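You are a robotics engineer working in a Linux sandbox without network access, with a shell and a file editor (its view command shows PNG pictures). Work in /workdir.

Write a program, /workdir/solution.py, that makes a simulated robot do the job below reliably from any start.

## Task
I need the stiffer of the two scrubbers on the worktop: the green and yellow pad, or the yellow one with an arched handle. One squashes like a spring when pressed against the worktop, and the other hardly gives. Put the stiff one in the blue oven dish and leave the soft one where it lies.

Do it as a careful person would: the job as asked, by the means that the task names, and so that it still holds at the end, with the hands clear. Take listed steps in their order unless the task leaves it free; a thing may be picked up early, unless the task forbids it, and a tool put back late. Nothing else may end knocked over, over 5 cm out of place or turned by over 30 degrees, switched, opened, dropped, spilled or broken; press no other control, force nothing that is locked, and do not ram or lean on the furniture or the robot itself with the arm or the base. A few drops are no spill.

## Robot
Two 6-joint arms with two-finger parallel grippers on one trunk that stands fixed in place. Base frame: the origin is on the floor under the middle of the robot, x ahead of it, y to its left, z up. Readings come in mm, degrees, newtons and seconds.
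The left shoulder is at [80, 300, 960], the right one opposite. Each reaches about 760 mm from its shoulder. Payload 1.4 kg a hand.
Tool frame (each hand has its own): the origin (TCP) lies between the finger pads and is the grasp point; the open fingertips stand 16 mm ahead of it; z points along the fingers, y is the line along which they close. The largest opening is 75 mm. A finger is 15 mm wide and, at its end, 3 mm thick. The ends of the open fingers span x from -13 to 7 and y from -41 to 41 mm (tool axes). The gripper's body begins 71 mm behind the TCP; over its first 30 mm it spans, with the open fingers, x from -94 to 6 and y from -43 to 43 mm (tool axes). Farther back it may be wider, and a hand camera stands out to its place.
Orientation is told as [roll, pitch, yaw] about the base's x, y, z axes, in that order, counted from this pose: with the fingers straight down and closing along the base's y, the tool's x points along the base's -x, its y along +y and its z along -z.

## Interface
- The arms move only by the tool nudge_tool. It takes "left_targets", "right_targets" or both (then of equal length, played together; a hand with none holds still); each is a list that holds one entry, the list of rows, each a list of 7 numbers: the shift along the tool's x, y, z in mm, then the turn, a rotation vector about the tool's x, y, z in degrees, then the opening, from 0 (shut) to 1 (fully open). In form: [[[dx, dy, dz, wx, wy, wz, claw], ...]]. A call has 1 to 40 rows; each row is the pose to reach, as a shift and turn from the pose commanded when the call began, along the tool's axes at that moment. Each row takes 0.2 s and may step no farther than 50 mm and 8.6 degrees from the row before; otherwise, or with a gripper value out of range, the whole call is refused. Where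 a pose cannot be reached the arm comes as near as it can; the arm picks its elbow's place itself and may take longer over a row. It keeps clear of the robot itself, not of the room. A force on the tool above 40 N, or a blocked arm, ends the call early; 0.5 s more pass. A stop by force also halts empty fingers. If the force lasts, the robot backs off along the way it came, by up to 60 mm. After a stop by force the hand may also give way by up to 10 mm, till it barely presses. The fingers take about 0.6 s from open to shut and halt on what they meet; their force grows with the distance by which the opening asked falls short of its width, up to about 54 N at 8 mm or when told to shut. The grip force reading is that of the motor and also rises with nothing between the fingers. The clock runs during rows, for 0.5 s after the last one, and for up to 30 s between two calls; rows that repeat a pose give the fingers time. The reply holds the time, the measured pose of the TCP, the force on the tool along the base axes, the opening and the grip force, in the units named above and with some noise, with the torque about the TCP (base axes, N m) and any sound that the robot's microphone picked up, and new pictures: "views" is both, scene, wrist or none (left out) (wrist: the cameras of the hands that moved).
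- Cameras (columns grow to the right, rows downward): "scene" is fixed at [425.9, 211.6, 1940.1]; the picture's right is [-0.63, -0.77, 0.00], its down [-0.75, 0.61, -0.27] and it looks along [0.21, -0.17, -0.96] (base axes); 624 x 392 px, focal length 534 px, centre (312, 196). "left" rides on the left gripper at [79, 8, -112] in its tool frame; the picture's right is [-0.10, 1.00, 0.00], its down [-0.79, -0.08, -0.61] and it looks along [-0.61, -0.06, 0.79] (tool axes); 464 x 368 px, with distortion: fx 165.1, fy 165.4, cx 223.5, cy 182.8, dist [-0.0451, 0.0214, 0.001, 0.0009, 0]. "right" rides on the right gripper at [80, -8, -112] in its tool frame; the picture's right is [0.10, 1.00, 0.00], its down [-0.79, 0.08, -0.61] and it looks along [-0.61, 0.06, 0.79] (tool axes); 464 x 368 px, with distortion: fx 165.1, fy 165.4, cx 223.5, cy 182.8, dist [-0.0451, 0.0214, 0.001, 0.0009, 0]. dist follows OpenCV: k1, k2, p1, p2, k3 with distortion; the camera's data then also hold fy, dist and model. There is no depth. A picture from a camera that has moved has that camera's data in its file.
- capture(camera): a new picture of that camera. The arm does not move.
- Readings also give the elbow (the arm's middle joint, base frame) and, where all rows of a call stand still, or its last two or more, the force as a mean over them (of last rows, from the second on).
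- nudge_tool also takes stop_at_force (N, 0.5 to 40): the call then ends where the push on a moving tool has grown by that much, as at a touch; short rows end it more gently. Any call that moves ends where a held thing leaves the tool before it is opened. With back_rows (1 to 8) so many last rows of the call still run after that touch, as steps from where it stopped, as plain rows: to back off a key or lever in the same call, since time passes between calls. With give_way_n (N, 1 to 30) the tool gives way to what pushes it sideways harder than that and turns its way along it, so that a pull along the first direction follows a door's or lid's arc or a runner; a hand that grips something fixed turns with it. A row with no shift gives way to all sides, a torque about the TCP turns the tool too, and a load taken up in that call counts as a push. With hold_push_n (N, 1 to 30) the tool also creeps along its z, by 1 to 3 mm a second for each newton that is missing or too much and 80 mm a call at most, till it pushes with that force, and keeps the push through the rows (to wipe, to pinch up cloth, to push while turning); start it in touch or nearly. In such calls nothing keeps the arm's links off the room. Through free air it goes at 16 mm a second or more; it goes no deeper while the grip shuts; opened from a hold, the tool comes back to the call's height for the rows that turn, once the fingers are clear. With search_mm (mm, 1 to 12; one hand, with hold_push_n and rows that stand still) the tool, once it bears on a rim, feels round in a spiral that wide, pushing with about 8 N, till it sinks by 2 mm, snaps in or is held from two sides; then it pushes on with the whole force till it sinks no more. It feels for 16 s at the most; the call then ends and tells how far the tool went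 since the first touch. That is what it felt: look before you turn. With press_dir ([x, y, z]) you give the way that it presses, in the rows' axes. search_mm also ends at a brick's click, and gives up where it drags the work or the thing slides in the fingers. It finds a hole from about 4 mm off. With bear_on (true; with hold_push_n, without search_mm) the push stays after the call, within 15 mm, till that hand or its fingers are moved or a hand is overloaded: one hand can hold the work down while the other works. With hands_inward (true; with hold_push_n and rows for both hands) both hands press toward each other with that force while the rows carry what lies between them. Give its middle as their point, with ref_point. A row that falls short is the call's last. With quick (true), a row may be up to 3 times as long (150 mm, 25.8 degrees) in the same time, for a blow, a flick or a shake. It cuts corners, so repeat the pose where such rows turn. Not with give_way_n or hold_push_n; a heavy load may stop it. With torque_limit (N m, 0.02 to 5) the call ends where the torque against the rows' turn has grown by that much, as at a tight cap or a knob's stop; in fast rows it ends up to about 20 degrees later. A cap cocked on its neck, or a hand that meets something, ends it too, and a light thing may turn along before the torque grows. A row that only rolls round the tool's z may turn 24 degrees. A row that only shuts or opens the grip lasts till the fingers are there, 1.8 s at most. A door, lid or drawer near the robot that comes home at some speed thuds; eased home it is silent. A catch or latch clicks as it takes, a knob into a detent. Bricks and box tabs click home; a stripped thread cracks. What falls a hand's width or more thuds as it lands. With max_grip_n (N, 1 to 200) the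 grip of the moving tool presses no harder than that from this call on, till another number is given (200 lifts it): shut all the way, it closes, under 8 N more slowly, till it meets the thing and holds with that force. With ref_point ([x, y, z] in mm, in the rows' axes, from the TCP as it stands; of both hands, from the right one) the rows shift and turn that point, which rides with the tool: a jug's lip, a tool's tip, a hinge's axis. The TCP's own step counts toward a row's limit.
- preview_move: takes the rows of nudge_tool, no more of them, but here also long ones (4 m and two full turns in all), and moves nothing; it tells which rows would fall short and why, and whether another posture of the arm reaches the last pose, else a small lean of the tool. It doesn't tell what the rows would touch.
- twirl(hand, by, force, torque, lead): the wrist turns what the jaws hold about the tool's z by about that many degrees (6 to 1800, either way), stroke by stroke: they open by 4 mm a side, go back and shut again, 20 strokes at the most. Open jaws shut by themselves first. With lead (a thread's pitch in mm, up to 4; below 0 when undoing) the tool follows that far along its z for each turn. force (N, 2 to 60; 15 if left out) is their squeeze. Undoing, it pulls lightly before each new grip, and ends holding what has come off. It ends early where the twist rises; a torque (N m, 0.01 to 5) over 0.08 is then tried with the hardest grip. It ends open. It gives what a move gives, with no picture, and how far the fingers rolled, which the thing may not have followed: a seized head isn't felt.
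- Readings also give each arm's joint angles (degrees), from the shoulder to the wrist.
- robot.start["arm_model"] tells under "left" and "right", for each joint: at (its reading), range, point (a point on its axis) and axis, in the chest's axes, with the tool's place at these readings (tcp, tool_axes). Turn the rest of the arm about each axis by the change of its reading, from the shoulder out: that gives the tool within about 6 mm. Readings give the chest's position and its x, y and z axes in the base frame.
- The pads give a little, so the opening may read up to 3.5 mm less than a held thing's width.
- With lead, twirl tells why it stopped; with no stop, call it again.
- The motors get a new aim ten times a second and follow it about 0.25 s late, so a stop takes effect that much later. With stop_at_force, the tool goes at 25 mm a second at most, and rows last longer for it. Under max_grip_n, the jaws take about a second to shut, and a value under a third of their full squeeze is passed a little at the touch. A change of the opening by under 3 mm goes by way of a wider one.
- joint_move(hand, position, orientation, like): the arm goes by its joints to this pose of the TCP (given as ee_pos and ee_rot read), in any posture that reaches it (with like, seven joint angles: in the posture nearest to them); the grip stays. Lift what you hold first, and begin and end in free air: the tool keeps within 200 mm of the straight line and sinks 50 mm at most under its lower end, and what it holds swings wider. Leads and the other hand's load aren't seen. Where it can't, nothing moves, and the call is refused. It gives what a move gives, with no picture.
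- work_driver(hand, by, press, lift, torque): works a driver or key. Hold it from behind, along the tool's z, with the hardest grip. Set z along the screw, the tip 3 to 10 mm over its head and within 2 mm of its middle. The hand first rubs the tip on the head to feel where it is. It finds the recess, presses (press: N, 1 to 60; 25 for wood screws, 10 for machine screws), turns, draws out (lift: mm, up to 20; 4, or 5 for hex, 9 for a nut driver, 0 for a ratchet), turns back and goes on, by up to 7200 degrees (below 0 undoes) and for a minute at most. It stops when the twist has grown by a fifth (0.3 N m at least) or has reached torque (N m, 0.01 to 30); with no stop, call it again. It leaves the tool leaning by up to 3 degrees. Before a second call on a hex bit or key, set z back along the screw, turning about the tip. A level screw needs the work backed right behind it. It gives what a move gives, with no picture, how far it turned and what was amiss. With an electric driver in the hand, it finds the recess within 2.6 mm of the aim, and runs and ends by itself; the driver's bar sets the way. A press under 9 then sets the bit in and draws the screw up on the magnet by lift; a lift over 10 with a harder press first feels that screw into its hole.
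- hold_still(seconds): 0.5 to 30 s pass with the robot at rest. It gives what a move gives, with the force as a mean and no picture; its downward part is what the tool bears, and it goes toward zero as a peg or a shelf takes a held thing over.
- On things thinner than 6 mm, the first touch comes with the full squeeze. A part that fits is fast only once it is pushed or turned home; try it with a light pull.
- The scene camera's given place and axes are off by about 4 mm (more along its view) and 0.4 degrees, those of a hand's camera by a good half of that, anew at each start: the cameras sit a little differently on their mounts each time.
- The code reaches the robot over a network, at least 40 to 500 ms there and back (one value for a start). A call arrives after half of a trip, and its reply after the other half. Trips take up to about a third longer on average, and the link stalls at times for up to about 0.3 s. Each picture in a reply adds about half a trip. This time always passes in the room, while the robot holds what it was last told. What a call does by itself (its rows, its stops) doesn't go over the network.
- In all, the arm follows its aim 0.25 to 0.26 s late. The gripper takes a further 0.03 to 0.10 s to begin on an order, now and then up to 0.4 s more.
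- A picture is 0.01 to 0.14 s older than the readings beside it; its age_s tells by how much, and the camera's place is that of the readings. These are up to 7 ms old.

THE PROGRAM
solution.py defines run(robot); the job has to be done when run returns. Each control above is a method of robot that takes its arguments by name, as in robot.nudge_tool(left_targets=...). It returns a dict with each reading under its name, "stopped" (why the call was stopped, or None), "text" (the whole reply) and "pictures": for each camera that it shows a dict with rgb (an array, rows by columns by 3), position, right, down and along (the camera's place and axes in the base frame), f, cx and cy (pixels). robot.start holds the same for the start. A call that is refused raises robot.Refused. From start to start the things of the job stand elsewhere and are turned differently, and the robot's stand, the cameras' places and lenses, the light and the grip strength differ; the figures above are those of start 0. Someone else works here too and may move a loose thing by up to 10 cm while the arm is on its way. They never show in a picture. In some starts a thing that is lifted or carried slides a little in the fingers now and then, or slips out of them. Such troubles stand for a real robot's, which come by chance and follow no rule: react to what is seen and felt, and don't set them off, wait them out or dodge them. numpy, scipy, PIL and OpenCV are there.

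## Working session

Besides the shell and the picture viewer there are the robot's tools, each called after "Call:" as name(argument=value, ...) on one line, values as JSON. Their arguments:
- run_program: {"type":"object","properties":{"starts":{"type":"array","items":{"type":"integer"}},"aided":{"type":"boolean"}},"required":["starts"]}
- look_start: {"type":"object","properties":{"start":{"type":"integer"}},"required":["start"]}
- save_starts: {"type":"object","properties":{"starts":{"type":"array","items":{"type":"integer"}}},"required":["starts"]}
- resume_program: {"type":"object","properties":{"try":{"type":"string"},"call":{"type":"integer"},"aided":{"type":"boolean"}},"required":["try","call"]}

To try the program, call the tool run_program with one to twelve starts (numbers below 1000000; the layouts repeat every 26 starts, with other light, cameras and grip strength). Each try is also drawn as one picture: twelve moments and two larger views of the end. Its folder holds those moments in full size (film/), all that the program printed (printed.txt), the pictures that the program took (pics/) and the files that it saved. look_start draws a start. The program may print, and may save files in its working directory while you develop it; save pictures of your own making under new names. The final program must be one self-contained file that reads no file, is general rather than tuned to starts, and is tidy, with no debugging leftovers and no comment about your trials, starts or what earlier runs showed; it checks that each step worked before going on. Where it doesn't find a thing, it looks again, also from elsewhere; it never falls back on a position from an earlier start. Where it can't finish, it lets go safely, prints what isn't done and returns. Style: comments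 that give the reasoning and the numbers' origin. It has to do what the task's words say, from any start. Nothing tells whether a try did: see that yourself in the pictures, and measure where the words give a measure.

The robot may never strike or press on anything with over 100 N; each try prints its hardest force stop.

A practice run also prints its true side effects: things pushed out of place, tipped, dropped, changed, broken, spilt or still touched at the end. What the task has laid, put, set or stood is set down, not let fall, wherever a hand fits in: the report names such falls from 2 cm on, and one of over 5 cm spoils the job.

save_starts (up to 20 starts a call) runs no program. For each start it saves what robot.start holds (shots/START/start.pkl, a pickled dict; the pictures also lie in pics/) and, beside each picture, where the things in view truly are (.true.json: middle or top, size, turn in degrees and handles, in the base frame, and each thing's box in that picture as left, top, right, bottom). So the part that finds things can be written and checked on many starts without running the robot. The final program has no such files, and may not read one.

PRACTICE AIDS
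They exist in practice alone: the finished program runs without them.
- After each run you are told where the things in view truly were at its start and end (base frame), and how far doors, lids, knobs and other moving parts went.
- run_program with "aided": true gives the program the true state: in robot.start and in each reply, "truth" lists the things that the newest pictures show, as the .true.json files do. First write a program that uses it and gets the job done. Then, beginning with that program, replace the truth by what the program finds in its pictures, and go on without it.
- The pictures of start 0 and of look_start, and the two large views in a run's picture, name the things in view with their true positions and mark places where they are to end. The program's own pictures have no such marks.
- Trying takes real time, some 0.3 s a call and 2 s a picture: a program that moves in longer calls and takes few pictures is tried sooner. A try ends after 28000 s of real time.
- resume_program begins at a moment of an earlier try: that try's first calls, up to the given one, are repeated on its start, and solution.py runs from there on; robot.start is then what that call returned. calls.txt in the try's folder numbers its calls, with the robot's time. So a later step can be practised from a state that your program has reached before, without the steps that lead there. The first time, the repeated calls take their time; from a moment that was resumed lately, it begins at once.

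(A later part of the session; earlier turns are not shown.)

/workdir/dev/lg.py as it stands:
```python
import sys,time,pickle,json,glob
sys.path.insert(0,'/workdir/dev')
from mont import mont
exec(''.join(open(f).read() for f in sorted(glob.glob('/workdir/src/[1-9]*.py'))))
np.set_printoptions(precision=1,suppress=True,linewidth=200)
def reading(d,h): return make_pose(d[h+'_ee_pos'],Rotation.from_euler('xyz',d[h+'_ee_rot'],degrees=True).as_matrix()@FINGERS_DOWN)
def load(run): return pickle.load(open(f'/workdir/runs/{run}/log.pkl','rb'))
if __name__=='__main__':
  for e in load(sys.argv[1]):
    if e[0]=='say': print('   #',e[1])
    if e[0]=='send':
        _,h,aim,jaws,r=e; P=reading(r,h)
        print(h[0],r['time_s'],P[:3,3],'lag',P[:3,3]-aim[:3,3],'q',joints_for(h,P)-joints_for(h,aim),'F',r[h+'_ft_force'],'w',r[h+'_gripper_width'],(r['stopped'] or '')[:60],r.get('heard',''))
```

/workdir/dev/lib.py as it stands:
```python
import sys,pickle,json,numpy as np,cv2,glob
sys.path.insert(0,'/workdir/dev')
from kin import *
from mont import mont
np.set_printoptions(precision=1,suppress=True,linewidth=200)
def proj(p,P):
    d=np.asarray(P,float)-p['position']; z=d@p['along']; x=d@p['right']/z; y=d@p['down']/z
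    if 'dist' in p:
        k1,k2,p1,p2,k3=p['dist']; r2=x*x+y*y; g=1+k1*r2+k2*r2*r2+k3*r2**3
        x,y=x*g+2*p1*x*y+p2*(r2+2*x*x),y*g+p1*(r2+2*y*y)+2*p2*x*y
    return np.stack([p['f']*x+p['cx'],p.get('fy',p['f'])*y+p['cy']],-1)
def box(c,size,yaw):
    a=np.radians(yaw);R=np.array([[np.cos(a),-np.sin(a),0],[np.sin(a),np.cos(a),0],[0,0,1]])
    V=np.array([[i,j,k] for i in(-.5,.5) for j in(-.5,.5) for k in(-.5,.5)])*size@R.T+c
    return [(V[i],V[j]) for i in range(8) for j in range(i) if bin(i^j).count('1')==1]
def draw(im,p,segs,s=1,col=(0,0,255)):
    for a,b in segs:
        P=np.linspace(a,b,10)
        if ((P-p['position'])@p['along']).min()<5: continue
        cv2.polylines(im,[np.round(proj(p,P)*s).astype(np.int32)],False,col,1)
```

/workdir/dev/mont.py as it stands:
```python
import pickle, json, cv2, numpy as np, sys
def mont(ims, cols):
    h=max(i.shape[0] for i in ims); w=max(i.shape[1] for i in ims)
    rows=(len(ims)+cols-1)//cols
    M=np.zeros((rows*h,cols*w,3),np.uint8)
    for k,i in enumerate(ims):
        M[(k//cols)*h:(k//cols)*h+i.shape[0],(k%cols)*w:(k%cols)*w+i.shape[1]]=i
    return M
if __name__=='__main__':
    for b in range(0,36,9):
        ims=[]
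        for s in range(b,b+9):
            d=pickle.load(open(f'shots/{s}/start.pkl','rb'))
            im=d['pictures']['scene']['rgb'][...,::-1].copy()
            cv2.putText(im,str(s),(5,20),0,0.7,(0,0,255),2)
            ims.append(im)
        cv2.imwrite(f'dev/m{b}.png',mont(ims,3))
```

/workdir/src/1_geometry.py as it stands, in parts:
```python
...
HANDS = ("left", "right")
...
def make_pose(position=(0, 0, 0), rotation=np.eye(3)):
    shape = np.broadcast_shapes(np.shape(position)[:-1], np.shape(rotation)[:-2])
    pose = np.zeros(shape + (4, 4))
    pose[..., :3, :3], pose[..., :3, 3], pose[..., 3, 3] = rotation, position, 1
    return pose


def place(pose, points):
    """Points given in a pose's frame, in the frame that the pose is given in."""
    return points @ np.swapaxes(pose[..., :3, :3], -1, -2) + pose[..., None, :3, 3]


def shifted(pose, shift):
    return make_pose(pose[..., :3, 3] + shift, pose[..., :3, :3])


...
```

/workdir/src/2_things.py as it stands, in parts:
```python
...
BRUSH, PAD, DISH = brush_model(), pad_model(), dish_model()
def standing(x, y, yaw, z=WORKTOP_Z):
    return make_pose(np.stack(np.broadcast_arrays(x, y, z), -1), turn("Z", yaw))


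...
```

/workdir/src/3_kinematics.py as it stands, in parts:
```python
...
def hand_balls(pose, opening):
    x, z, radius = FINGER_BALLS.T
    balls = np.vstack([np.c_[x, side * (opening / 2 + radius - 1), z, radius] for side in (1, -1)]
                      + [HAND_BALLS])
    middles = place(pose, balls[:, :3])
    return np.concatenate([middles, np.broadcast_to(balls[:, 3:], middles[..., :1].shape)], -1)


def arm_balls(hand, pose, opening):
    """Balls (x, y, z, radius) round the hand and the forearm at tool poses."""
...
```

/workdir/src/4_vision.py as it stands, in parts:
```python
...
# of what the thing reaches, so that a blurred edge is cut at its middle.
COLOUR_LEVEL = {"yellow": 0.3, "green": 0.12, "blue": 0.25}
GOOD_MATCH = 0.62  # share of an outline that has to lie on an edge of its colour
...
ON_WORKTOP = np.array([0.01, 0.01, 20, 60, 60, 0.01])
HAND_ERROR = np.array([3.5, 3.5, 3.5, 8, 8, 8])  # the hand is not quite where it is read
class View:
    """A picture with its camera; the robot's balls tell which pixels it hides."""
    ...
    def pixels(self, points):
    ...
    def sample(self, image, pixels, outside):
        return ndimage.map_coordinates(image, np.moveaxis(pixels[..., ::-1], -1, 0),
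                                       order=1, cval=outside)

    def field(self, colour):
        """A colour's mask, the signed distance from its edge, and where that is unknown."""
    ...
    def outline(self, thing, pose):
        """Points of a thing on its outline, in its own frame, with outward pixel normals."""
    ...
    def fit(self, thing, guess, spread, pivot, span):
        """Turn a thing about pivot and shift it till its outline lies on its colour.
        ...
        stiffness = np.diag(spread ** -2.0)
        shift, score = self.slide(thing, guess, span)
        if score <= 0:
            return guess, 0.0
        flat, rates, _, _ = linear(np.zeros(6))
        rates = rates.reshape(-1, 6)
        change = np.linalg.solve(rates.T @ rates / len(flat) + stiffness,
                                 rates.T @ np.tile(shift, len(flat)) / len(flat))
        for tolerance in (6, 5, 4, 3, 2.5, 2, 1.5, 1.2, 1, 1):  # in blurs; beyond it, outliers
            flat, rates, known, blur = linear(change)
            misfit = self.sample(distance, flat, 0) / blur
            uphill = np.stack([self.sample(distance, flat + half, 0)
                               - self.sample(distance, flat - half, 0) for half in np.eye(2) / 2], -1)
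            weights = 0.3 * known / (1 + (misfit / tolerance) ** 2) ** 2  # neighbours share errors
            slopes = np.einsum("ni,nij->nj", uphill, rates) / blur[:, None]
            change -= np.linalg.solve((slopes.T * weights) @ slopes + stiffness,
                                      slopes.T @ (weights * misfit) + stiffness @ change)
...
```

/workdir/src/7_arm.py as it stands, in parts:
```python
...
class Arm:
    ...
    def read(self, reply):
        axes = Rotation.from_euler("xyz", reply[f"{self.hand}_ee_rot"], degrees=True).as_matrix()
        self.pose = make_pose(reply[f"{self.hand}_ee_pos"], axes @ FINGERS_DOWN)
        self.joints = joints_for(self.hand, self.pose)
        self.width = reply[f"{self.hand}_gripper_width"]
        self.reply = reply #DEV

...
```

View /workdir/dev/a.png

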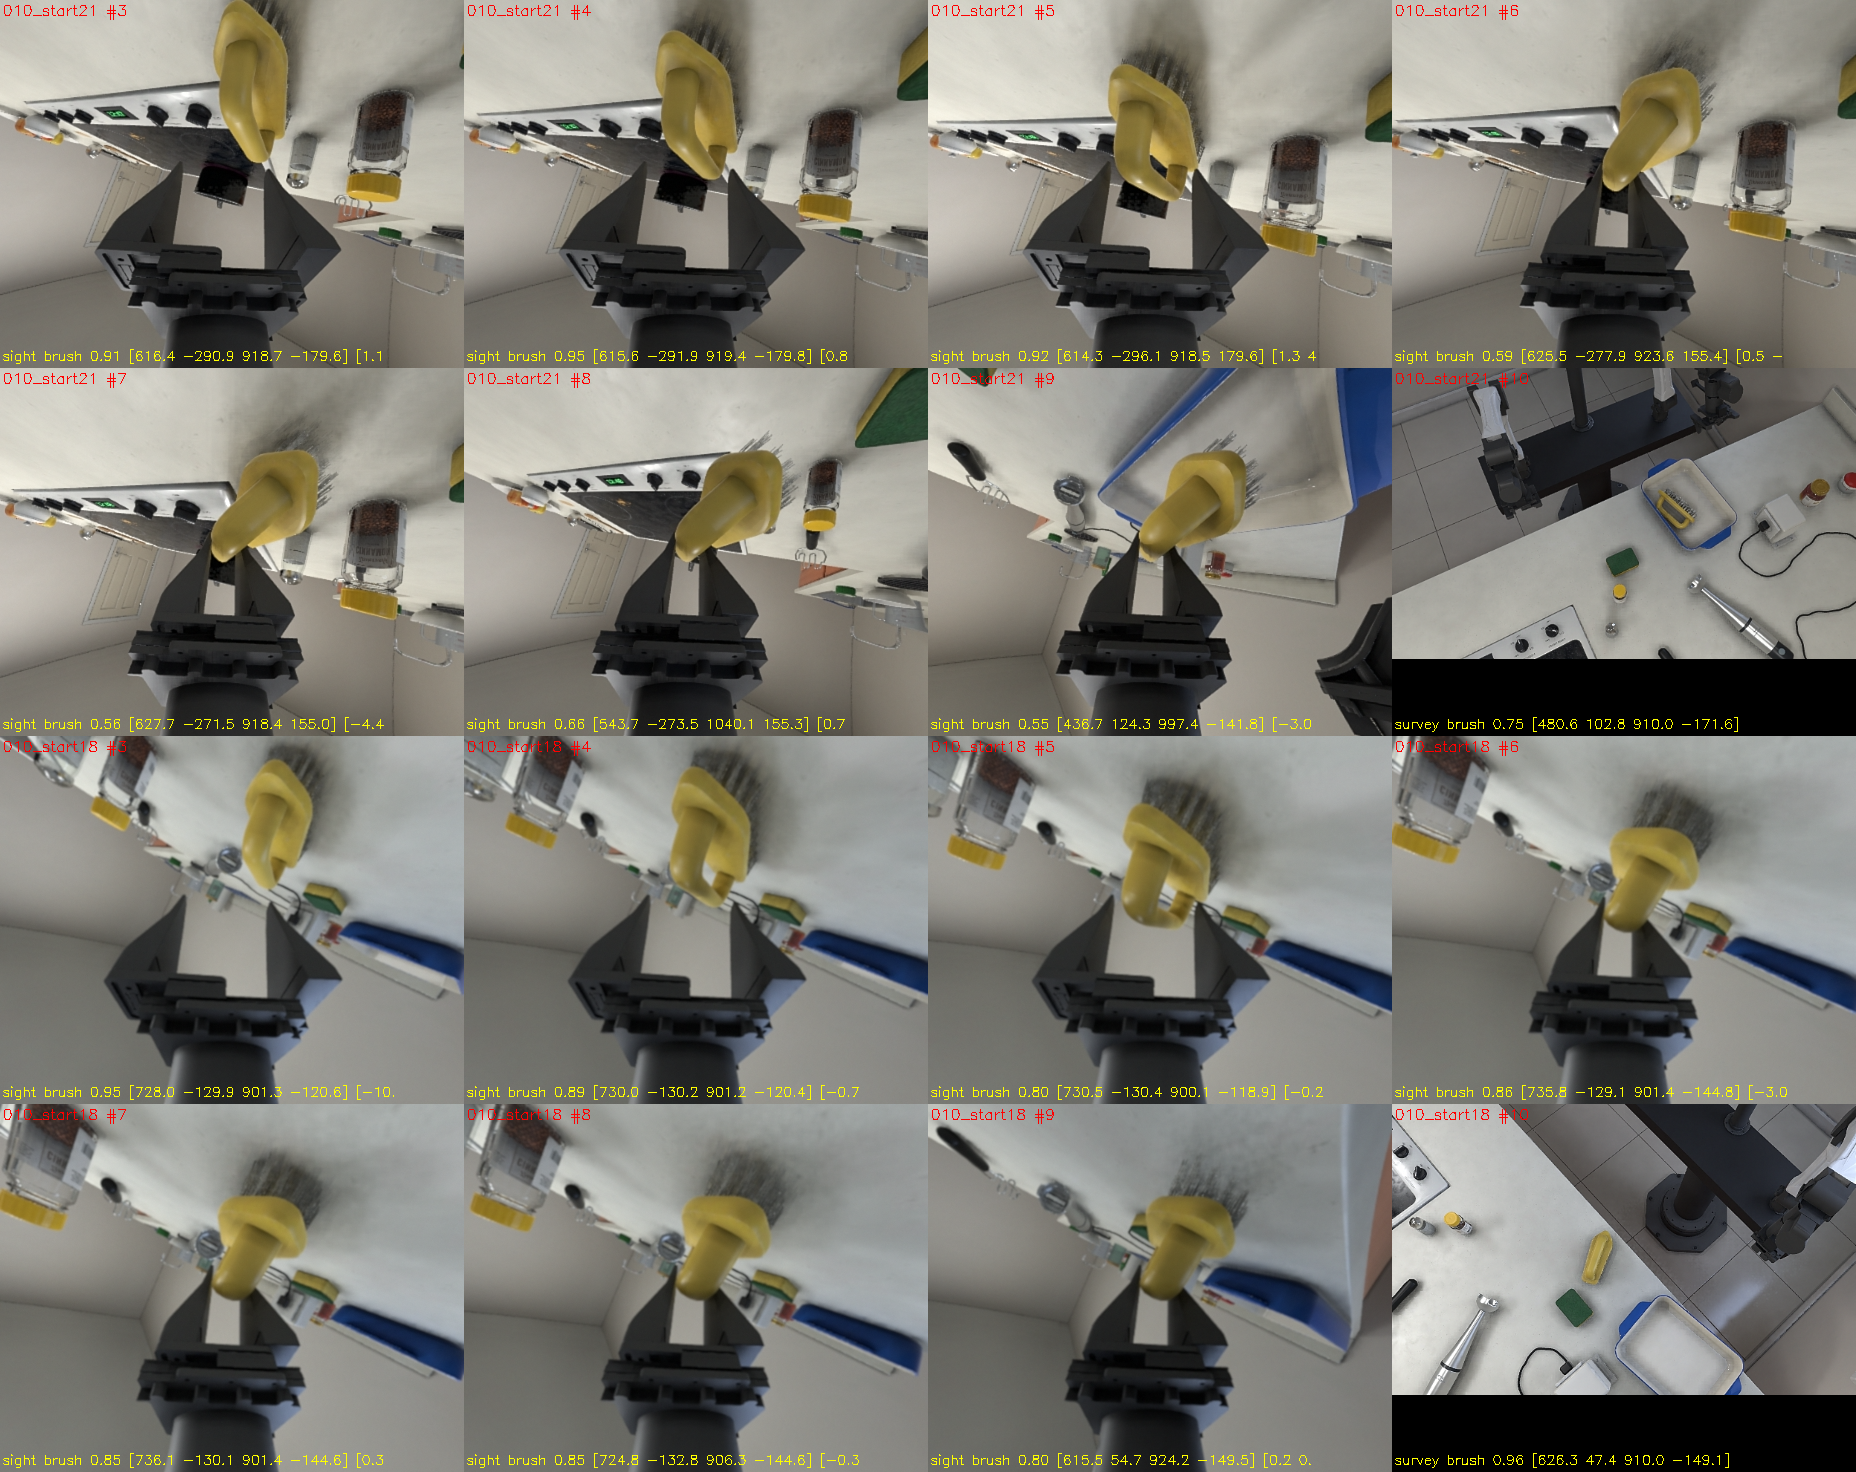

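```bash
cd /workdir && cat > dev/tm.py <<'EOF'
import sys,re; sys.path.insert(0,'/workdir/dev')
from lg import *
ims=[]
for run,sel in (('009_start5',(3,5,8,9)),('010_start13',(3,4,5,6)),('010_start0',(2,4,6,8)),('010_start18',(3,5,6,9))):
    L=load(run); V=[(e,L[i+1][1]) for i,e in enumerate(L) if e[0] in('view','scene')]
    for k in sel:
        e,t=V[k]; n=[float(x) for x in re.findall(r'-?\d+\.\d+',t)]
        v=View(e[4],hand_balls(e[2],e[3])); g=standing(n[1],n[2],n[4],n[3])
        f,m=v.fit(BRUSH,g,HAND_ERROR,e[2][:3,3],40)
        r,gr,b=np.moveaxis(v.rgb,-1,0); tint=(np.minimum(r,gr)-b)/(v.rgb.max(-1)+12)
        im=cv2.applyColorMap((np.clip(tint,0,.8)/.8*255).astype(np.uint8),cv2.COLORMAP_JET)
        for x in v.pixels(place(f,v.outline(BRUSH,f)[0])): cv2.circle(im,tuple(np.round(x).astype(int).tolist()),0,(0,0,0),-1)
        im=cv2.resize(im[:230,110:350],None,fx=1.9,fy=1.9); cv2.putText(im,f'{run} {k} {m:.2f}',(2,15),0,.5,(255,255,255)); ims.append(im)
cv2.imwrite('/workdir/dev/a.png',mont(ims[:12],4))
EOF
python3 dev/tm.py; cat dev/shape.py
```

```text
import sys; sys.path.insert(0,'/workdir/dev')
from lib import *
from scipy import ndimage as ndi
def yellowness(rgb):
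    c=rgb.astype(np.float32); return (c[...,:2].min(-1)-c[...,2])/(c.max(-1)+12)
def sdf_of(rgb):
    y=yellowness(rgb); y=cv2.resize(y,None,fx=2,fy=2,interpolation=cv2.INTER_LINEAR)
    m=(y>.3).astype(np.uint8)
    return (cv2.distanceTransform(1-m,cv2.DIST_L2,5)-cv2.distanceTransform(m,cv2.DIST_L2,5)+(m-.5))/2
def pieces(s):
    o=np.array([[s[0],s[1]],[s[2],s[3]],[s[4],s[5]],[s[6],s[7]],[s[8],s[9]],[s[10],s[11]]])
    o=np.r_[o,o[::-1]*[1,-1]]
    plate=np.r_[np.c_[o*[.985,.95],np.full(12,s[12])],np.c_[o,np.full(12,(s[12]+s[13])/2)],np.c_[o*[.985,.95],np.full(12,s[13])]]
    path=np.array([[s[14],s[13]-2],[s[15],s[16]],[s[17],s[18]],[s[19],s[20]],[s[21],s[22]],[s[23],s[24]],[s[25],s[13]-2]])
    t=np.gradient(path,axis=0); u=np.diff(path,axis=0); u/=np.linalg.norm(u,axis=1)[:,None]
    t=np.r_[u[:1],u[1:]+u[:-1],u[-1:]]; t/=np.linalg.norm(t,axis=1)[:,None]
    a=np.arange(12)*np.pi/6
    rings=[np.c_[p[0]-d[1]*s[27]*np.sin(a),s[26]*np.cos(a),p[1]+d[0]*s[27]*np.sin(a)] for p,d in zip(path,t)]
    return [plate]+[np.r_[rings[i],rings[i+1]] for i in range(6)]
def contour(P2,starts,step=2.):
    hulls=[s+cv2.convexHull(P2[s:e].astype(np.float32),returnPoints=False)[:,0] for s,e in zip(starts[:-1],starts[1:])]
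    I=[];J=[];T=[]
    for k,h in enumerate(hulls):
        j=np.roll(h,-1); n=np.maximum(1,np.round(np.linalg.norm(P2[j]-P2[h],axis=1)/step)).astype(int).clip(1,60)
        i=np.repeat(h,n); jj=np.repeat(j,n); t=np.concatenate([(np.arange(m)+.5)/m for m in n])
        q=P2[i]*(1-t[:,None])+P2[jj]*t[:,None]; e=P2[jj]-P2[i]; q=q+.7*np.c_[e[:,1],-e[:,0]]/(np.linalg.norm(e,axis=1)[:,None]+1e-9)
        keep=np.ones(len(q),bool)
        for k2,g in enumerate(hulls):
            if k2==k: continue
            A=P2[g];E=P2[np.roll(g,-1)]-A
            keep&=~((E[:,0]*(q[:,1,None]-A[:,1])-E[:,1]*(q[:,0,None]-A[:,0]))>0).all(1)
        I.append(i[keep]);J.append(jj[keep]);T.append(t[keep])
    return np.concatenate(I),np.concatenate(J),np.concatenate(T)[:,None]
if __name__=='__main__':
    s=np.array([-81,16,-74,25,20,31,42,30,70,14,81,4, 28,41, -64,-64,62,-54,75,28,76,42,70,50,58,55, 13,7.],float); s0=s.copy()
    V=[]
    for k in range(40):
        d=pickle.load(open(f'/workdir/shots/{k}/start.pkl','rb'))
        t=json.load(open(f'/workdir/shots/{k}/pics/000_scene.true.json'))['things'][0]
        V.append([d['pictures']['scene'],t['centre'],t['yaw'],np.zeros(6),np.array([.4,.4,.4,3,3,5]),d['pictures']['scene']['position']])
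    for run,sel in(('004_start2',slice(8,None)),('005_start21',slice(58,None)),('006_start14',[6,16,18,21,31,33])):
        LL=pickle.load(open(f'/workdir/runs/{run}/log.pkl','rb'))
        for tag,c,r in (LL[sel] if isinstance(sel,slice) else [LL[i] for i in sel]):
            if r.get('pictures'):
                t=[x for x in r['truth'] if x['name']=='scrubbing brush'][0]
                V.append([r['pictures']['right'],t['centre'],t['yaw'],np.array([0,-4.5,2.5,0,2,4.]) if run[2]=='4' else np.zeros(6),np.array([3,3,3,5,5,5]),np.array(r['right_ee_pos'])])
    S=[sdf_of(v[0]['rgb']) for v in V]
    def px(v,s,e):
        P=np.concatenate(pieces(s))@Rot.from_euler('z',v[2],degrees=True).as_matrix().T+[v[1][0],v[1][1],910]
        P=(P-v[5]-e[3:])@Rot.from_rotvec(e[:3],degrees=True).as_matrix()+v[5]
        return proj(v[0],P)-.5
    st=np.r_[0,np.cumsum([len(p) for p in pieces(s)])]
    for it in range(40):
        ns=len(s); H=np.diag(np.r_[np.full(ns,1/3.**2),np.concatenate([1/v[4]**2 for v in V])]); g=H@np.r_[s-s0,np.concatenate([v[3] for v in V])]; tot=[]
        for k,v in enumerate(V):
            I,J,T=contour(px(v,s,v[3]),st)
            def res(s,e):
                P=px(v,s,e);q=P[I]*(1-T)+P[J]*T
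                return ndi.map_coordinates(S[k],[q[:,1]*2+.5,q[:,0]*2+.5],order=1,mode='nearest')
            r=res(s,v[3]); sc=max(.7,8*.8**it); w=.3/(1+(r/sc)**2)**2
            Jm=np.c_[np.array([(res(s+.5*e,v[3])-res(s-.5*e,v[3])) if it>11 else 0*r for e in np.eye(ns)]).T,np.array([(res(s,v[3]+e*h)-res(s,v[3]-e*h))/2/h for e,h in zip(np.eye(6),v[4]/8)]).T]
            ix=np.r_[np.arange(ns),ns+6*k+np.arange(6)]
            H[np.ix_(ix,ix)]+=Jm.T@(w[:,None]*Jm); g[ix]+=Jm.T@(w*r); tot.append(np.median(abs(r)))
        for i in (18,20):
            e=np.zeros(len(g)); e[[i,27]]=1; H+=100*np.outer(e,e); g+=100*e*(s[i]+s[27]-84)
        d=-np.linalg.solve(H,g); s+=d[:ns]
        for k,v in enumerate(V): v[3]+=d[ns+6*k:ns+6*k+6]
    print(s,np.round(np.median(tot),2),np.round(tot[40:],2))
    print(np.std([v[3] for v in V[:40]],0),np.mean([v[3] for v in V[:40]],0))
    for v in V[40:]: print(v[3])
    ims=[]
    for v in V[:5]+V[40:47]+V[-3:]:
        P=px(v,s,v[3]);I,J,T=contour(P,st);q=P[I]*(1-T)+P[J]*T
        im=cv2.resize(v[0]['rgb'][...,::-1],None,fx=2,fy=2)
        for a in q*2+.5: cv2.circle(im,tuple(np.round(a).astype(int)),0,(0,0,255),-1)
        ims.append(cv2.getRectSubPix(im,(340,260),tuple(map(float,q.mean(0)*2))))
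    cv2.imwrite('/workdir/dev/a.png',mont(ims,5)); np.save('/workdir/dev/shape.npy',s)
```

View /workdir/dev/a.png

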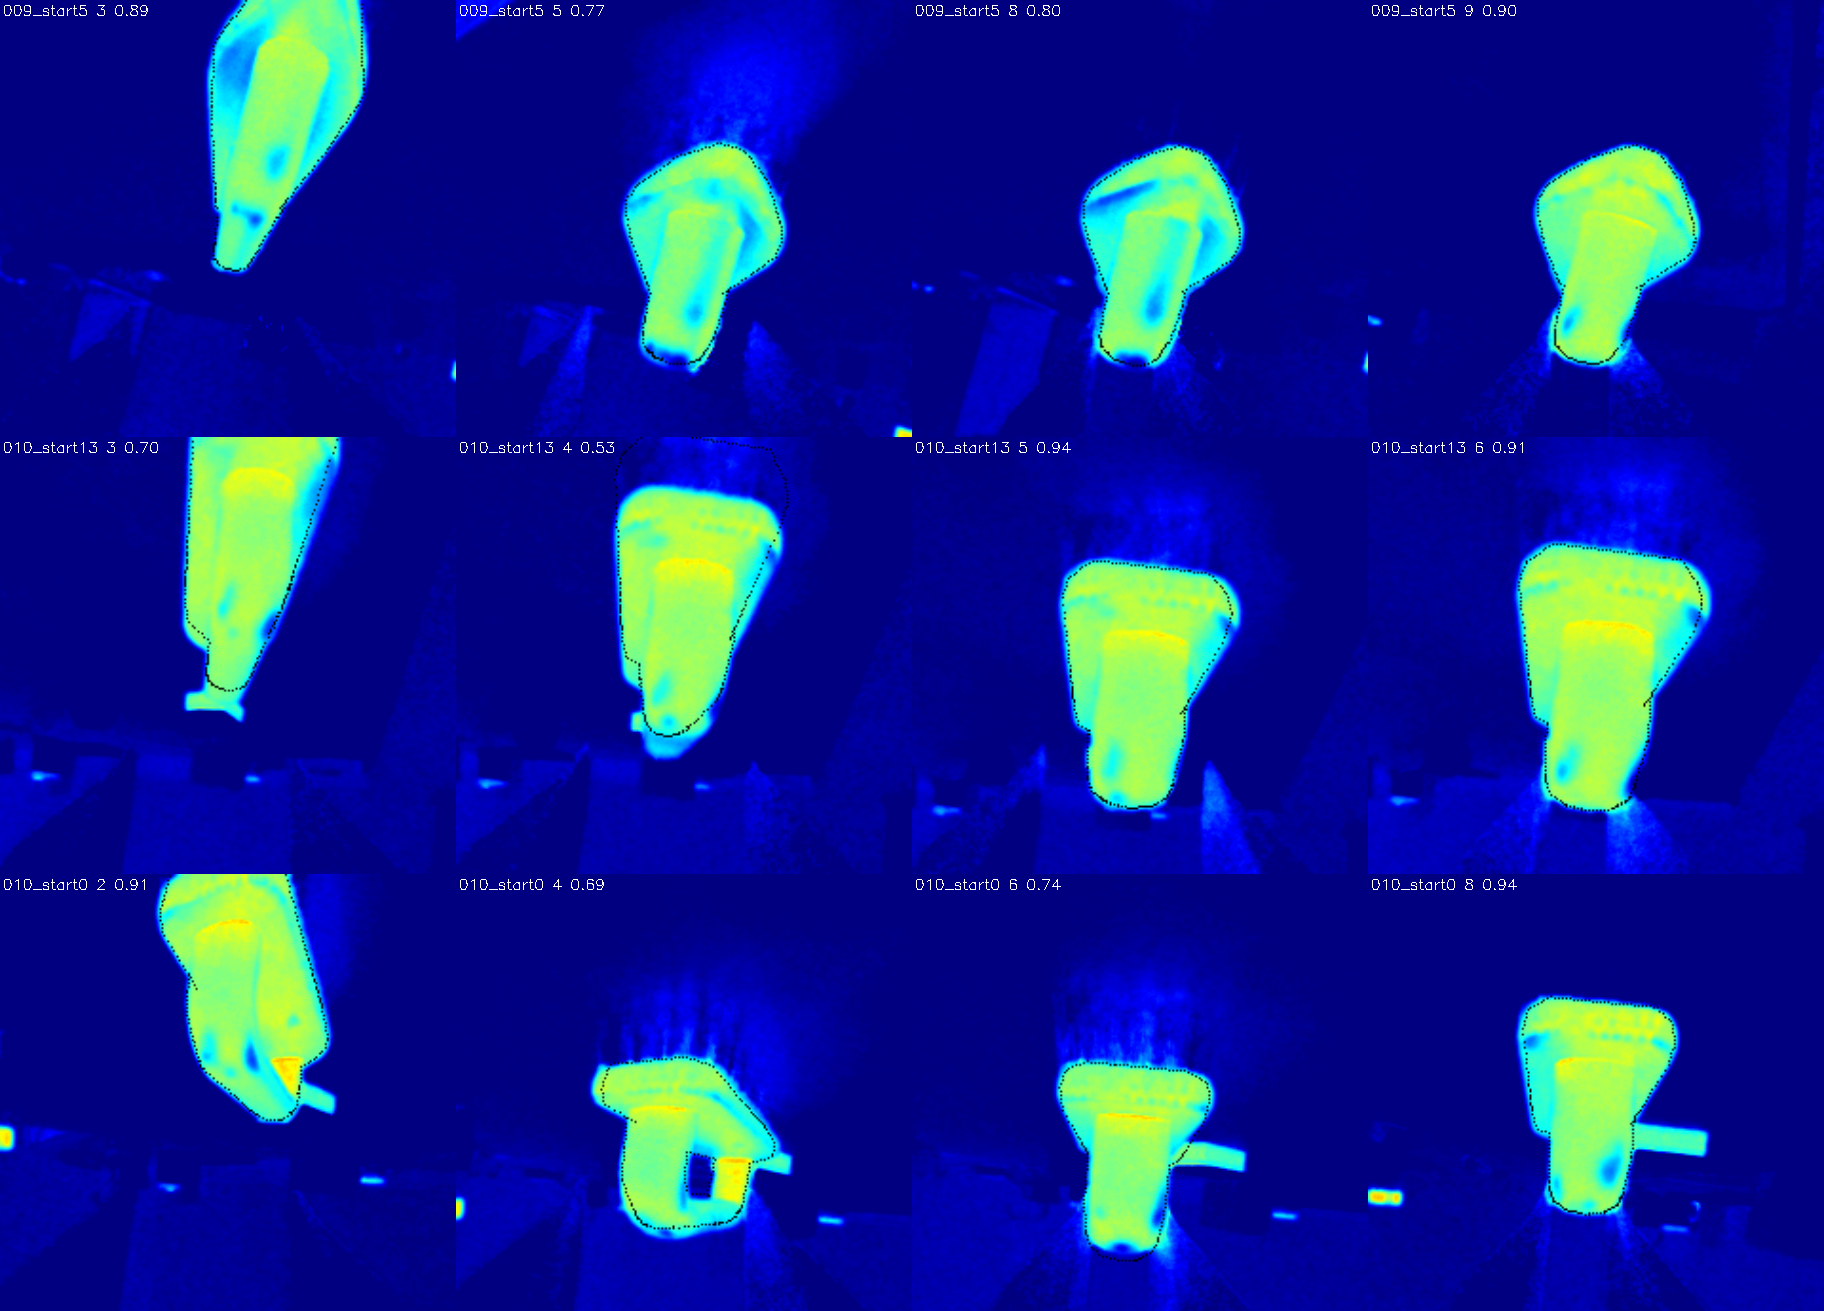

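```bash
cd /workdir && python3 - <<'EOF'
s=open('src/4_vision.py').read()
s=s.replace('"yellow": 0.3,','"yellow": 0.24,')
s=s.replace("for tolerance in (6, 5, 4, 3, 2.5, 2, 1.5, 1.2, 1, 1):  # in blurs; beyond it, outliers","for tolerance in (12, 9, 6, 4, 3, 2.5, 2, 1.5, 1.2, 1, 1):  # in blurs; beyond: outliers")
open('src/4_vision.py','w').write(s)
EOF
cat > dev/shape2.py <<'EOF'
import sys,re; sys.path.insert(0,'/workdir/dev')
from lg import *
def pieces(s):
    half=s[:14].reshape(7,2); edge=np.r_[half,half[::-1]*[1,-1]]
    z0,z1,z2,z3,bx,by=s[14:20]; bev=edge*[1-bx/80,1-by/30]
    plate=np.vstack([np.c_[r,np.full(len(r),z)] for r,z in((bev,z0),(edge,z1),(edge,z2),(bev,z3))])
    loop=np.r_[[[s[20],z3-2]],s[21:33].reshape(6,2),[[s[33],z3-2]]]
    ways=np.diff(loop,axis=0); ways/=np.linalg.norm(ways,axis=1,keepdims=True); ways=np.r_[ways[:1],ways[1:]+ways[:-1],ways[-1:]]; ways/=np.linalg.norm(ways,axis=1,keepdims=True)
    a=np.arange(12)*np.pi/6; c,sn=np.cos(a),np.sin(a); p=s[36]/10
    wide,thick=s[34]*np.sign(c)*abs(c)**p,s[35]*np.sign(sn)*abs(np.round(sn,9))**p
    rings=[np.c_[x-dz*thick,wide,z+dx*thick] for (x,z),(dx,dz) in zip(loop,ways)]
    return [plate]+[np.r_[a,b] for a,b in zip(rings,rings[1:])]
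s=np.array([-80,15,-77,20,-71,23,18.5,29,45.5,29.5,69.5,14.5,80,3.5, 24.5,28,33,36.5,1.5,2, -65,-64.5,60,-61,70,-52,75,30,75,42,70.5,48.5,59,53.5, 13.2,9,9.]); s0=s.copy()
def contour(P2,starts,step=2.5):
    hulls=[s+cv2.convexHull(P2[s:e].astype(np.float32),returnPoints=False)[:,0] for s,e in zip(starts[:-1],starts[1:])]
    I=[];J=[];T=[]
    for k,h in enumerate(hulls):
        j=np.roll(h,-1); n=np.maximum(1,np.round(np.linalg.norm(P2[j]-P2[h],axis=1)/step)).astype(int).clip(1,60)
        i=np.repeat(h,n); jj=np.repeat(j,n); t=np.concatenate([(np.arange(m)+.5)/m for m in n])
        q=P2[i]*(1-t[:,None])+P2[jj]*t[:,None]; e=P2[jj]-P2[i]; q=q+.7*np.c_[e[:,1],-e[:,0]]/(np.linalg.norm(e,axis=1)[:,None]+1e-9)
        keep=np.ones(len(q),bool)
        for k2,g in enumerate(hulls):
            if k2==k: continue
            A=P2[g];E=P2[np.roll(g,-1)]-A
            keep&=~((E[:,0]*(q[:,1,None]-A[:,1])-E[:,1]*(q[:,0,None]-A[:,0]))>0).all(1)
        I.append(i[keep]);J.append(jj[keep]);T.append(t[keep])
    return np.concatenate(I),np.concatenate(J),np.concatenate(T)[:,None]
V=[]
def add(v,g,piv,prior,sp):
    f,m=max((v.fit(BRUSH,shifted(g,d*g[:3,0]),sp,piv,20) for d in(0,-8,8)),key=lambda x:x[1])
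    if m>.7: V.append([v,f,np.zeros(6),prior])
for k in range(0,40,2):
    d=pickle.load(open(f'/workdir/shots/{k}/start.pkl','rb')); t=json.load(open(f'/workdir/shots/{k}/pics/000_scene.true.json'))['things'][0]
    g=standing(*t['centre'][:2],t['yaw']); add(View(d['pictures']['scene'],np.vstack([arm_balls(h,reading(d,h),75) for h in HANDS])),g,g[:3,3],np.array([.4,.4,2,5,5,4]),ON_WORKTOP)
for run in('004_start2','005_start21','006_start14'):
    for tag,cmd,r in load(run)[1:]:
        p=r.get('pictures',{}).get('right'); t=[x for x in r.get('truth',[]) if x['name']=='scrubbing brush']
        if p is None or not t or t[0]['tilt']>3 or t[0]['centre'][2]>955 or tag in('press','pad','top','brush'): continue
        T=reading(r,'right'); add(View(p,hand_balls(T,r['right_gripper_width'])),standing(*t[0]['centre'][:2],t[0]['yaw']),T[:3,3],np.array([3,3,3,8,8,8]),HAND_ERROR)
for run in sorted(glob.glob('/workdir/runs/0[01][09]_*')):
    L=load(run.split('/')[-1])
    for e,t in zip(L,L[1:]):
        if e[0]=='view' and t[1].startswith('sight brush'):
            n=[float(x) for x in re.findall(r'-?\d+\.\d+',t[1])]
            add(View(e[4],hand_balls(e[2],e[3])),standing(n[1],n[2],n[4],n[3]),e[2][:3,3],np.array([3,3,3,8,8,8]),HAND_ERROR)
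print(len(V))
def P3(v,P,e): return place(v[1]@make_pose(e[3:],Rotation.from_rotvec(e[:3],degrees=True).as_matrix()),P)
st=np.r_[0,np.cumsum([len(p) for p in pieces(s)])]; ns=len(s)
for it in range(14):
    H=np.diag(np.r_[np.full(ns,1/2.**2),np.concatenate([1/v[3]**2 for v in V])]); g=H@np.r_[s-s0,np.concatenate([v[2] for v in V])]; tot=[]
    P=np.vstack(pieces(s)); Ps=[(np.vstack(pieces(s+.2*e)),np.vstack(pieces(s-.2*e))) for e in np.eye(ns)]
    for k,v in enumerate(V):
        I,J,T=contour(v[0].pixels(P3(v,P,v[2])),st); _,D,U=v[0].field('yellow')
        def px(P,e): W=P3(v,P,e); return v[0].pixels(W[I]*(1-T)+W[J]*T)
        q=px(P,v[2]); r=v[0].sample(D,q,0); gr=np.stack([v[0].sample(D,q+h,0)-v[0].sample(D,q-h,0) for h in np.eye(2)/2],-1)
        w=.3/(1+(r/max(1,3*.8**it))**2)**2*(v[0].sample(U,q,1)<.01)
        Jm=np.array([((px(a,v[2])-px(b,v[2]))*gr).sum(1)/.4 for a,b in Ps]+[((px(P,v[2]+.1*e)-q)*gr).sum(1)/.1 for e in np.eye(6)]).T
        ix=np.r_[np.arange(ns),ns+6*k+np.arange(6)]; H[np.ix_(ix,ix)]+=Jm.T@(w[:,None]*Jm); g[ix]+=Jm.T@(w*r); tot.append(np.median(abs(r)))
    for idx,val in(((26,35),84),((28,35),84),((0,12),0),((34,),13.2)):
        e=np.zeros(len(g)); e[list(idx)]=1; H+=400*np.outer(e,e); g+=400*e*(s[list(idx)].sum()-val)
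    d=-np.linalg.solve(H,g); s+=d[:ns]
    for k,v in enumerate(V): v[2]+=d[ns+6*k:ns+6*k+6]
    print(round(np.mean(tot),3),end=' ')
print('\n',s); print(np.mean([v[2] for v in V[:20]],0),np.mean([v[2] for v in V[20:]],0))
EOF
time python3 dev/shape2.py
```

```text
105
0.51 0.344 0.334 0.328 0.322 0.319 0.312 0.311 0.311 0.31 0.31 0.308 0.307 0.306 
 [-80.1  13.9 -77.7  19.  -72.6  22.9  19.3  29.4  47.9  29.3  69.5  15.1  80.1   4.6  24.4  27.1  33.7  36.    1.8   1.2 -64.7 -64.7  62.2 -60.4  70.3 -51.1  75.1  30.5  75.1  41.   71.7  48.8  60.7
  54.   13.2   8.9   8.9]
[-0.  -0.  -0.1  0.1 -0.1  0.3] [-0.1 -0.  -0.   0.1 -0.3 -0.9]
real	0m23.361s
user	0m23.069s
sys	0m0.478s
```

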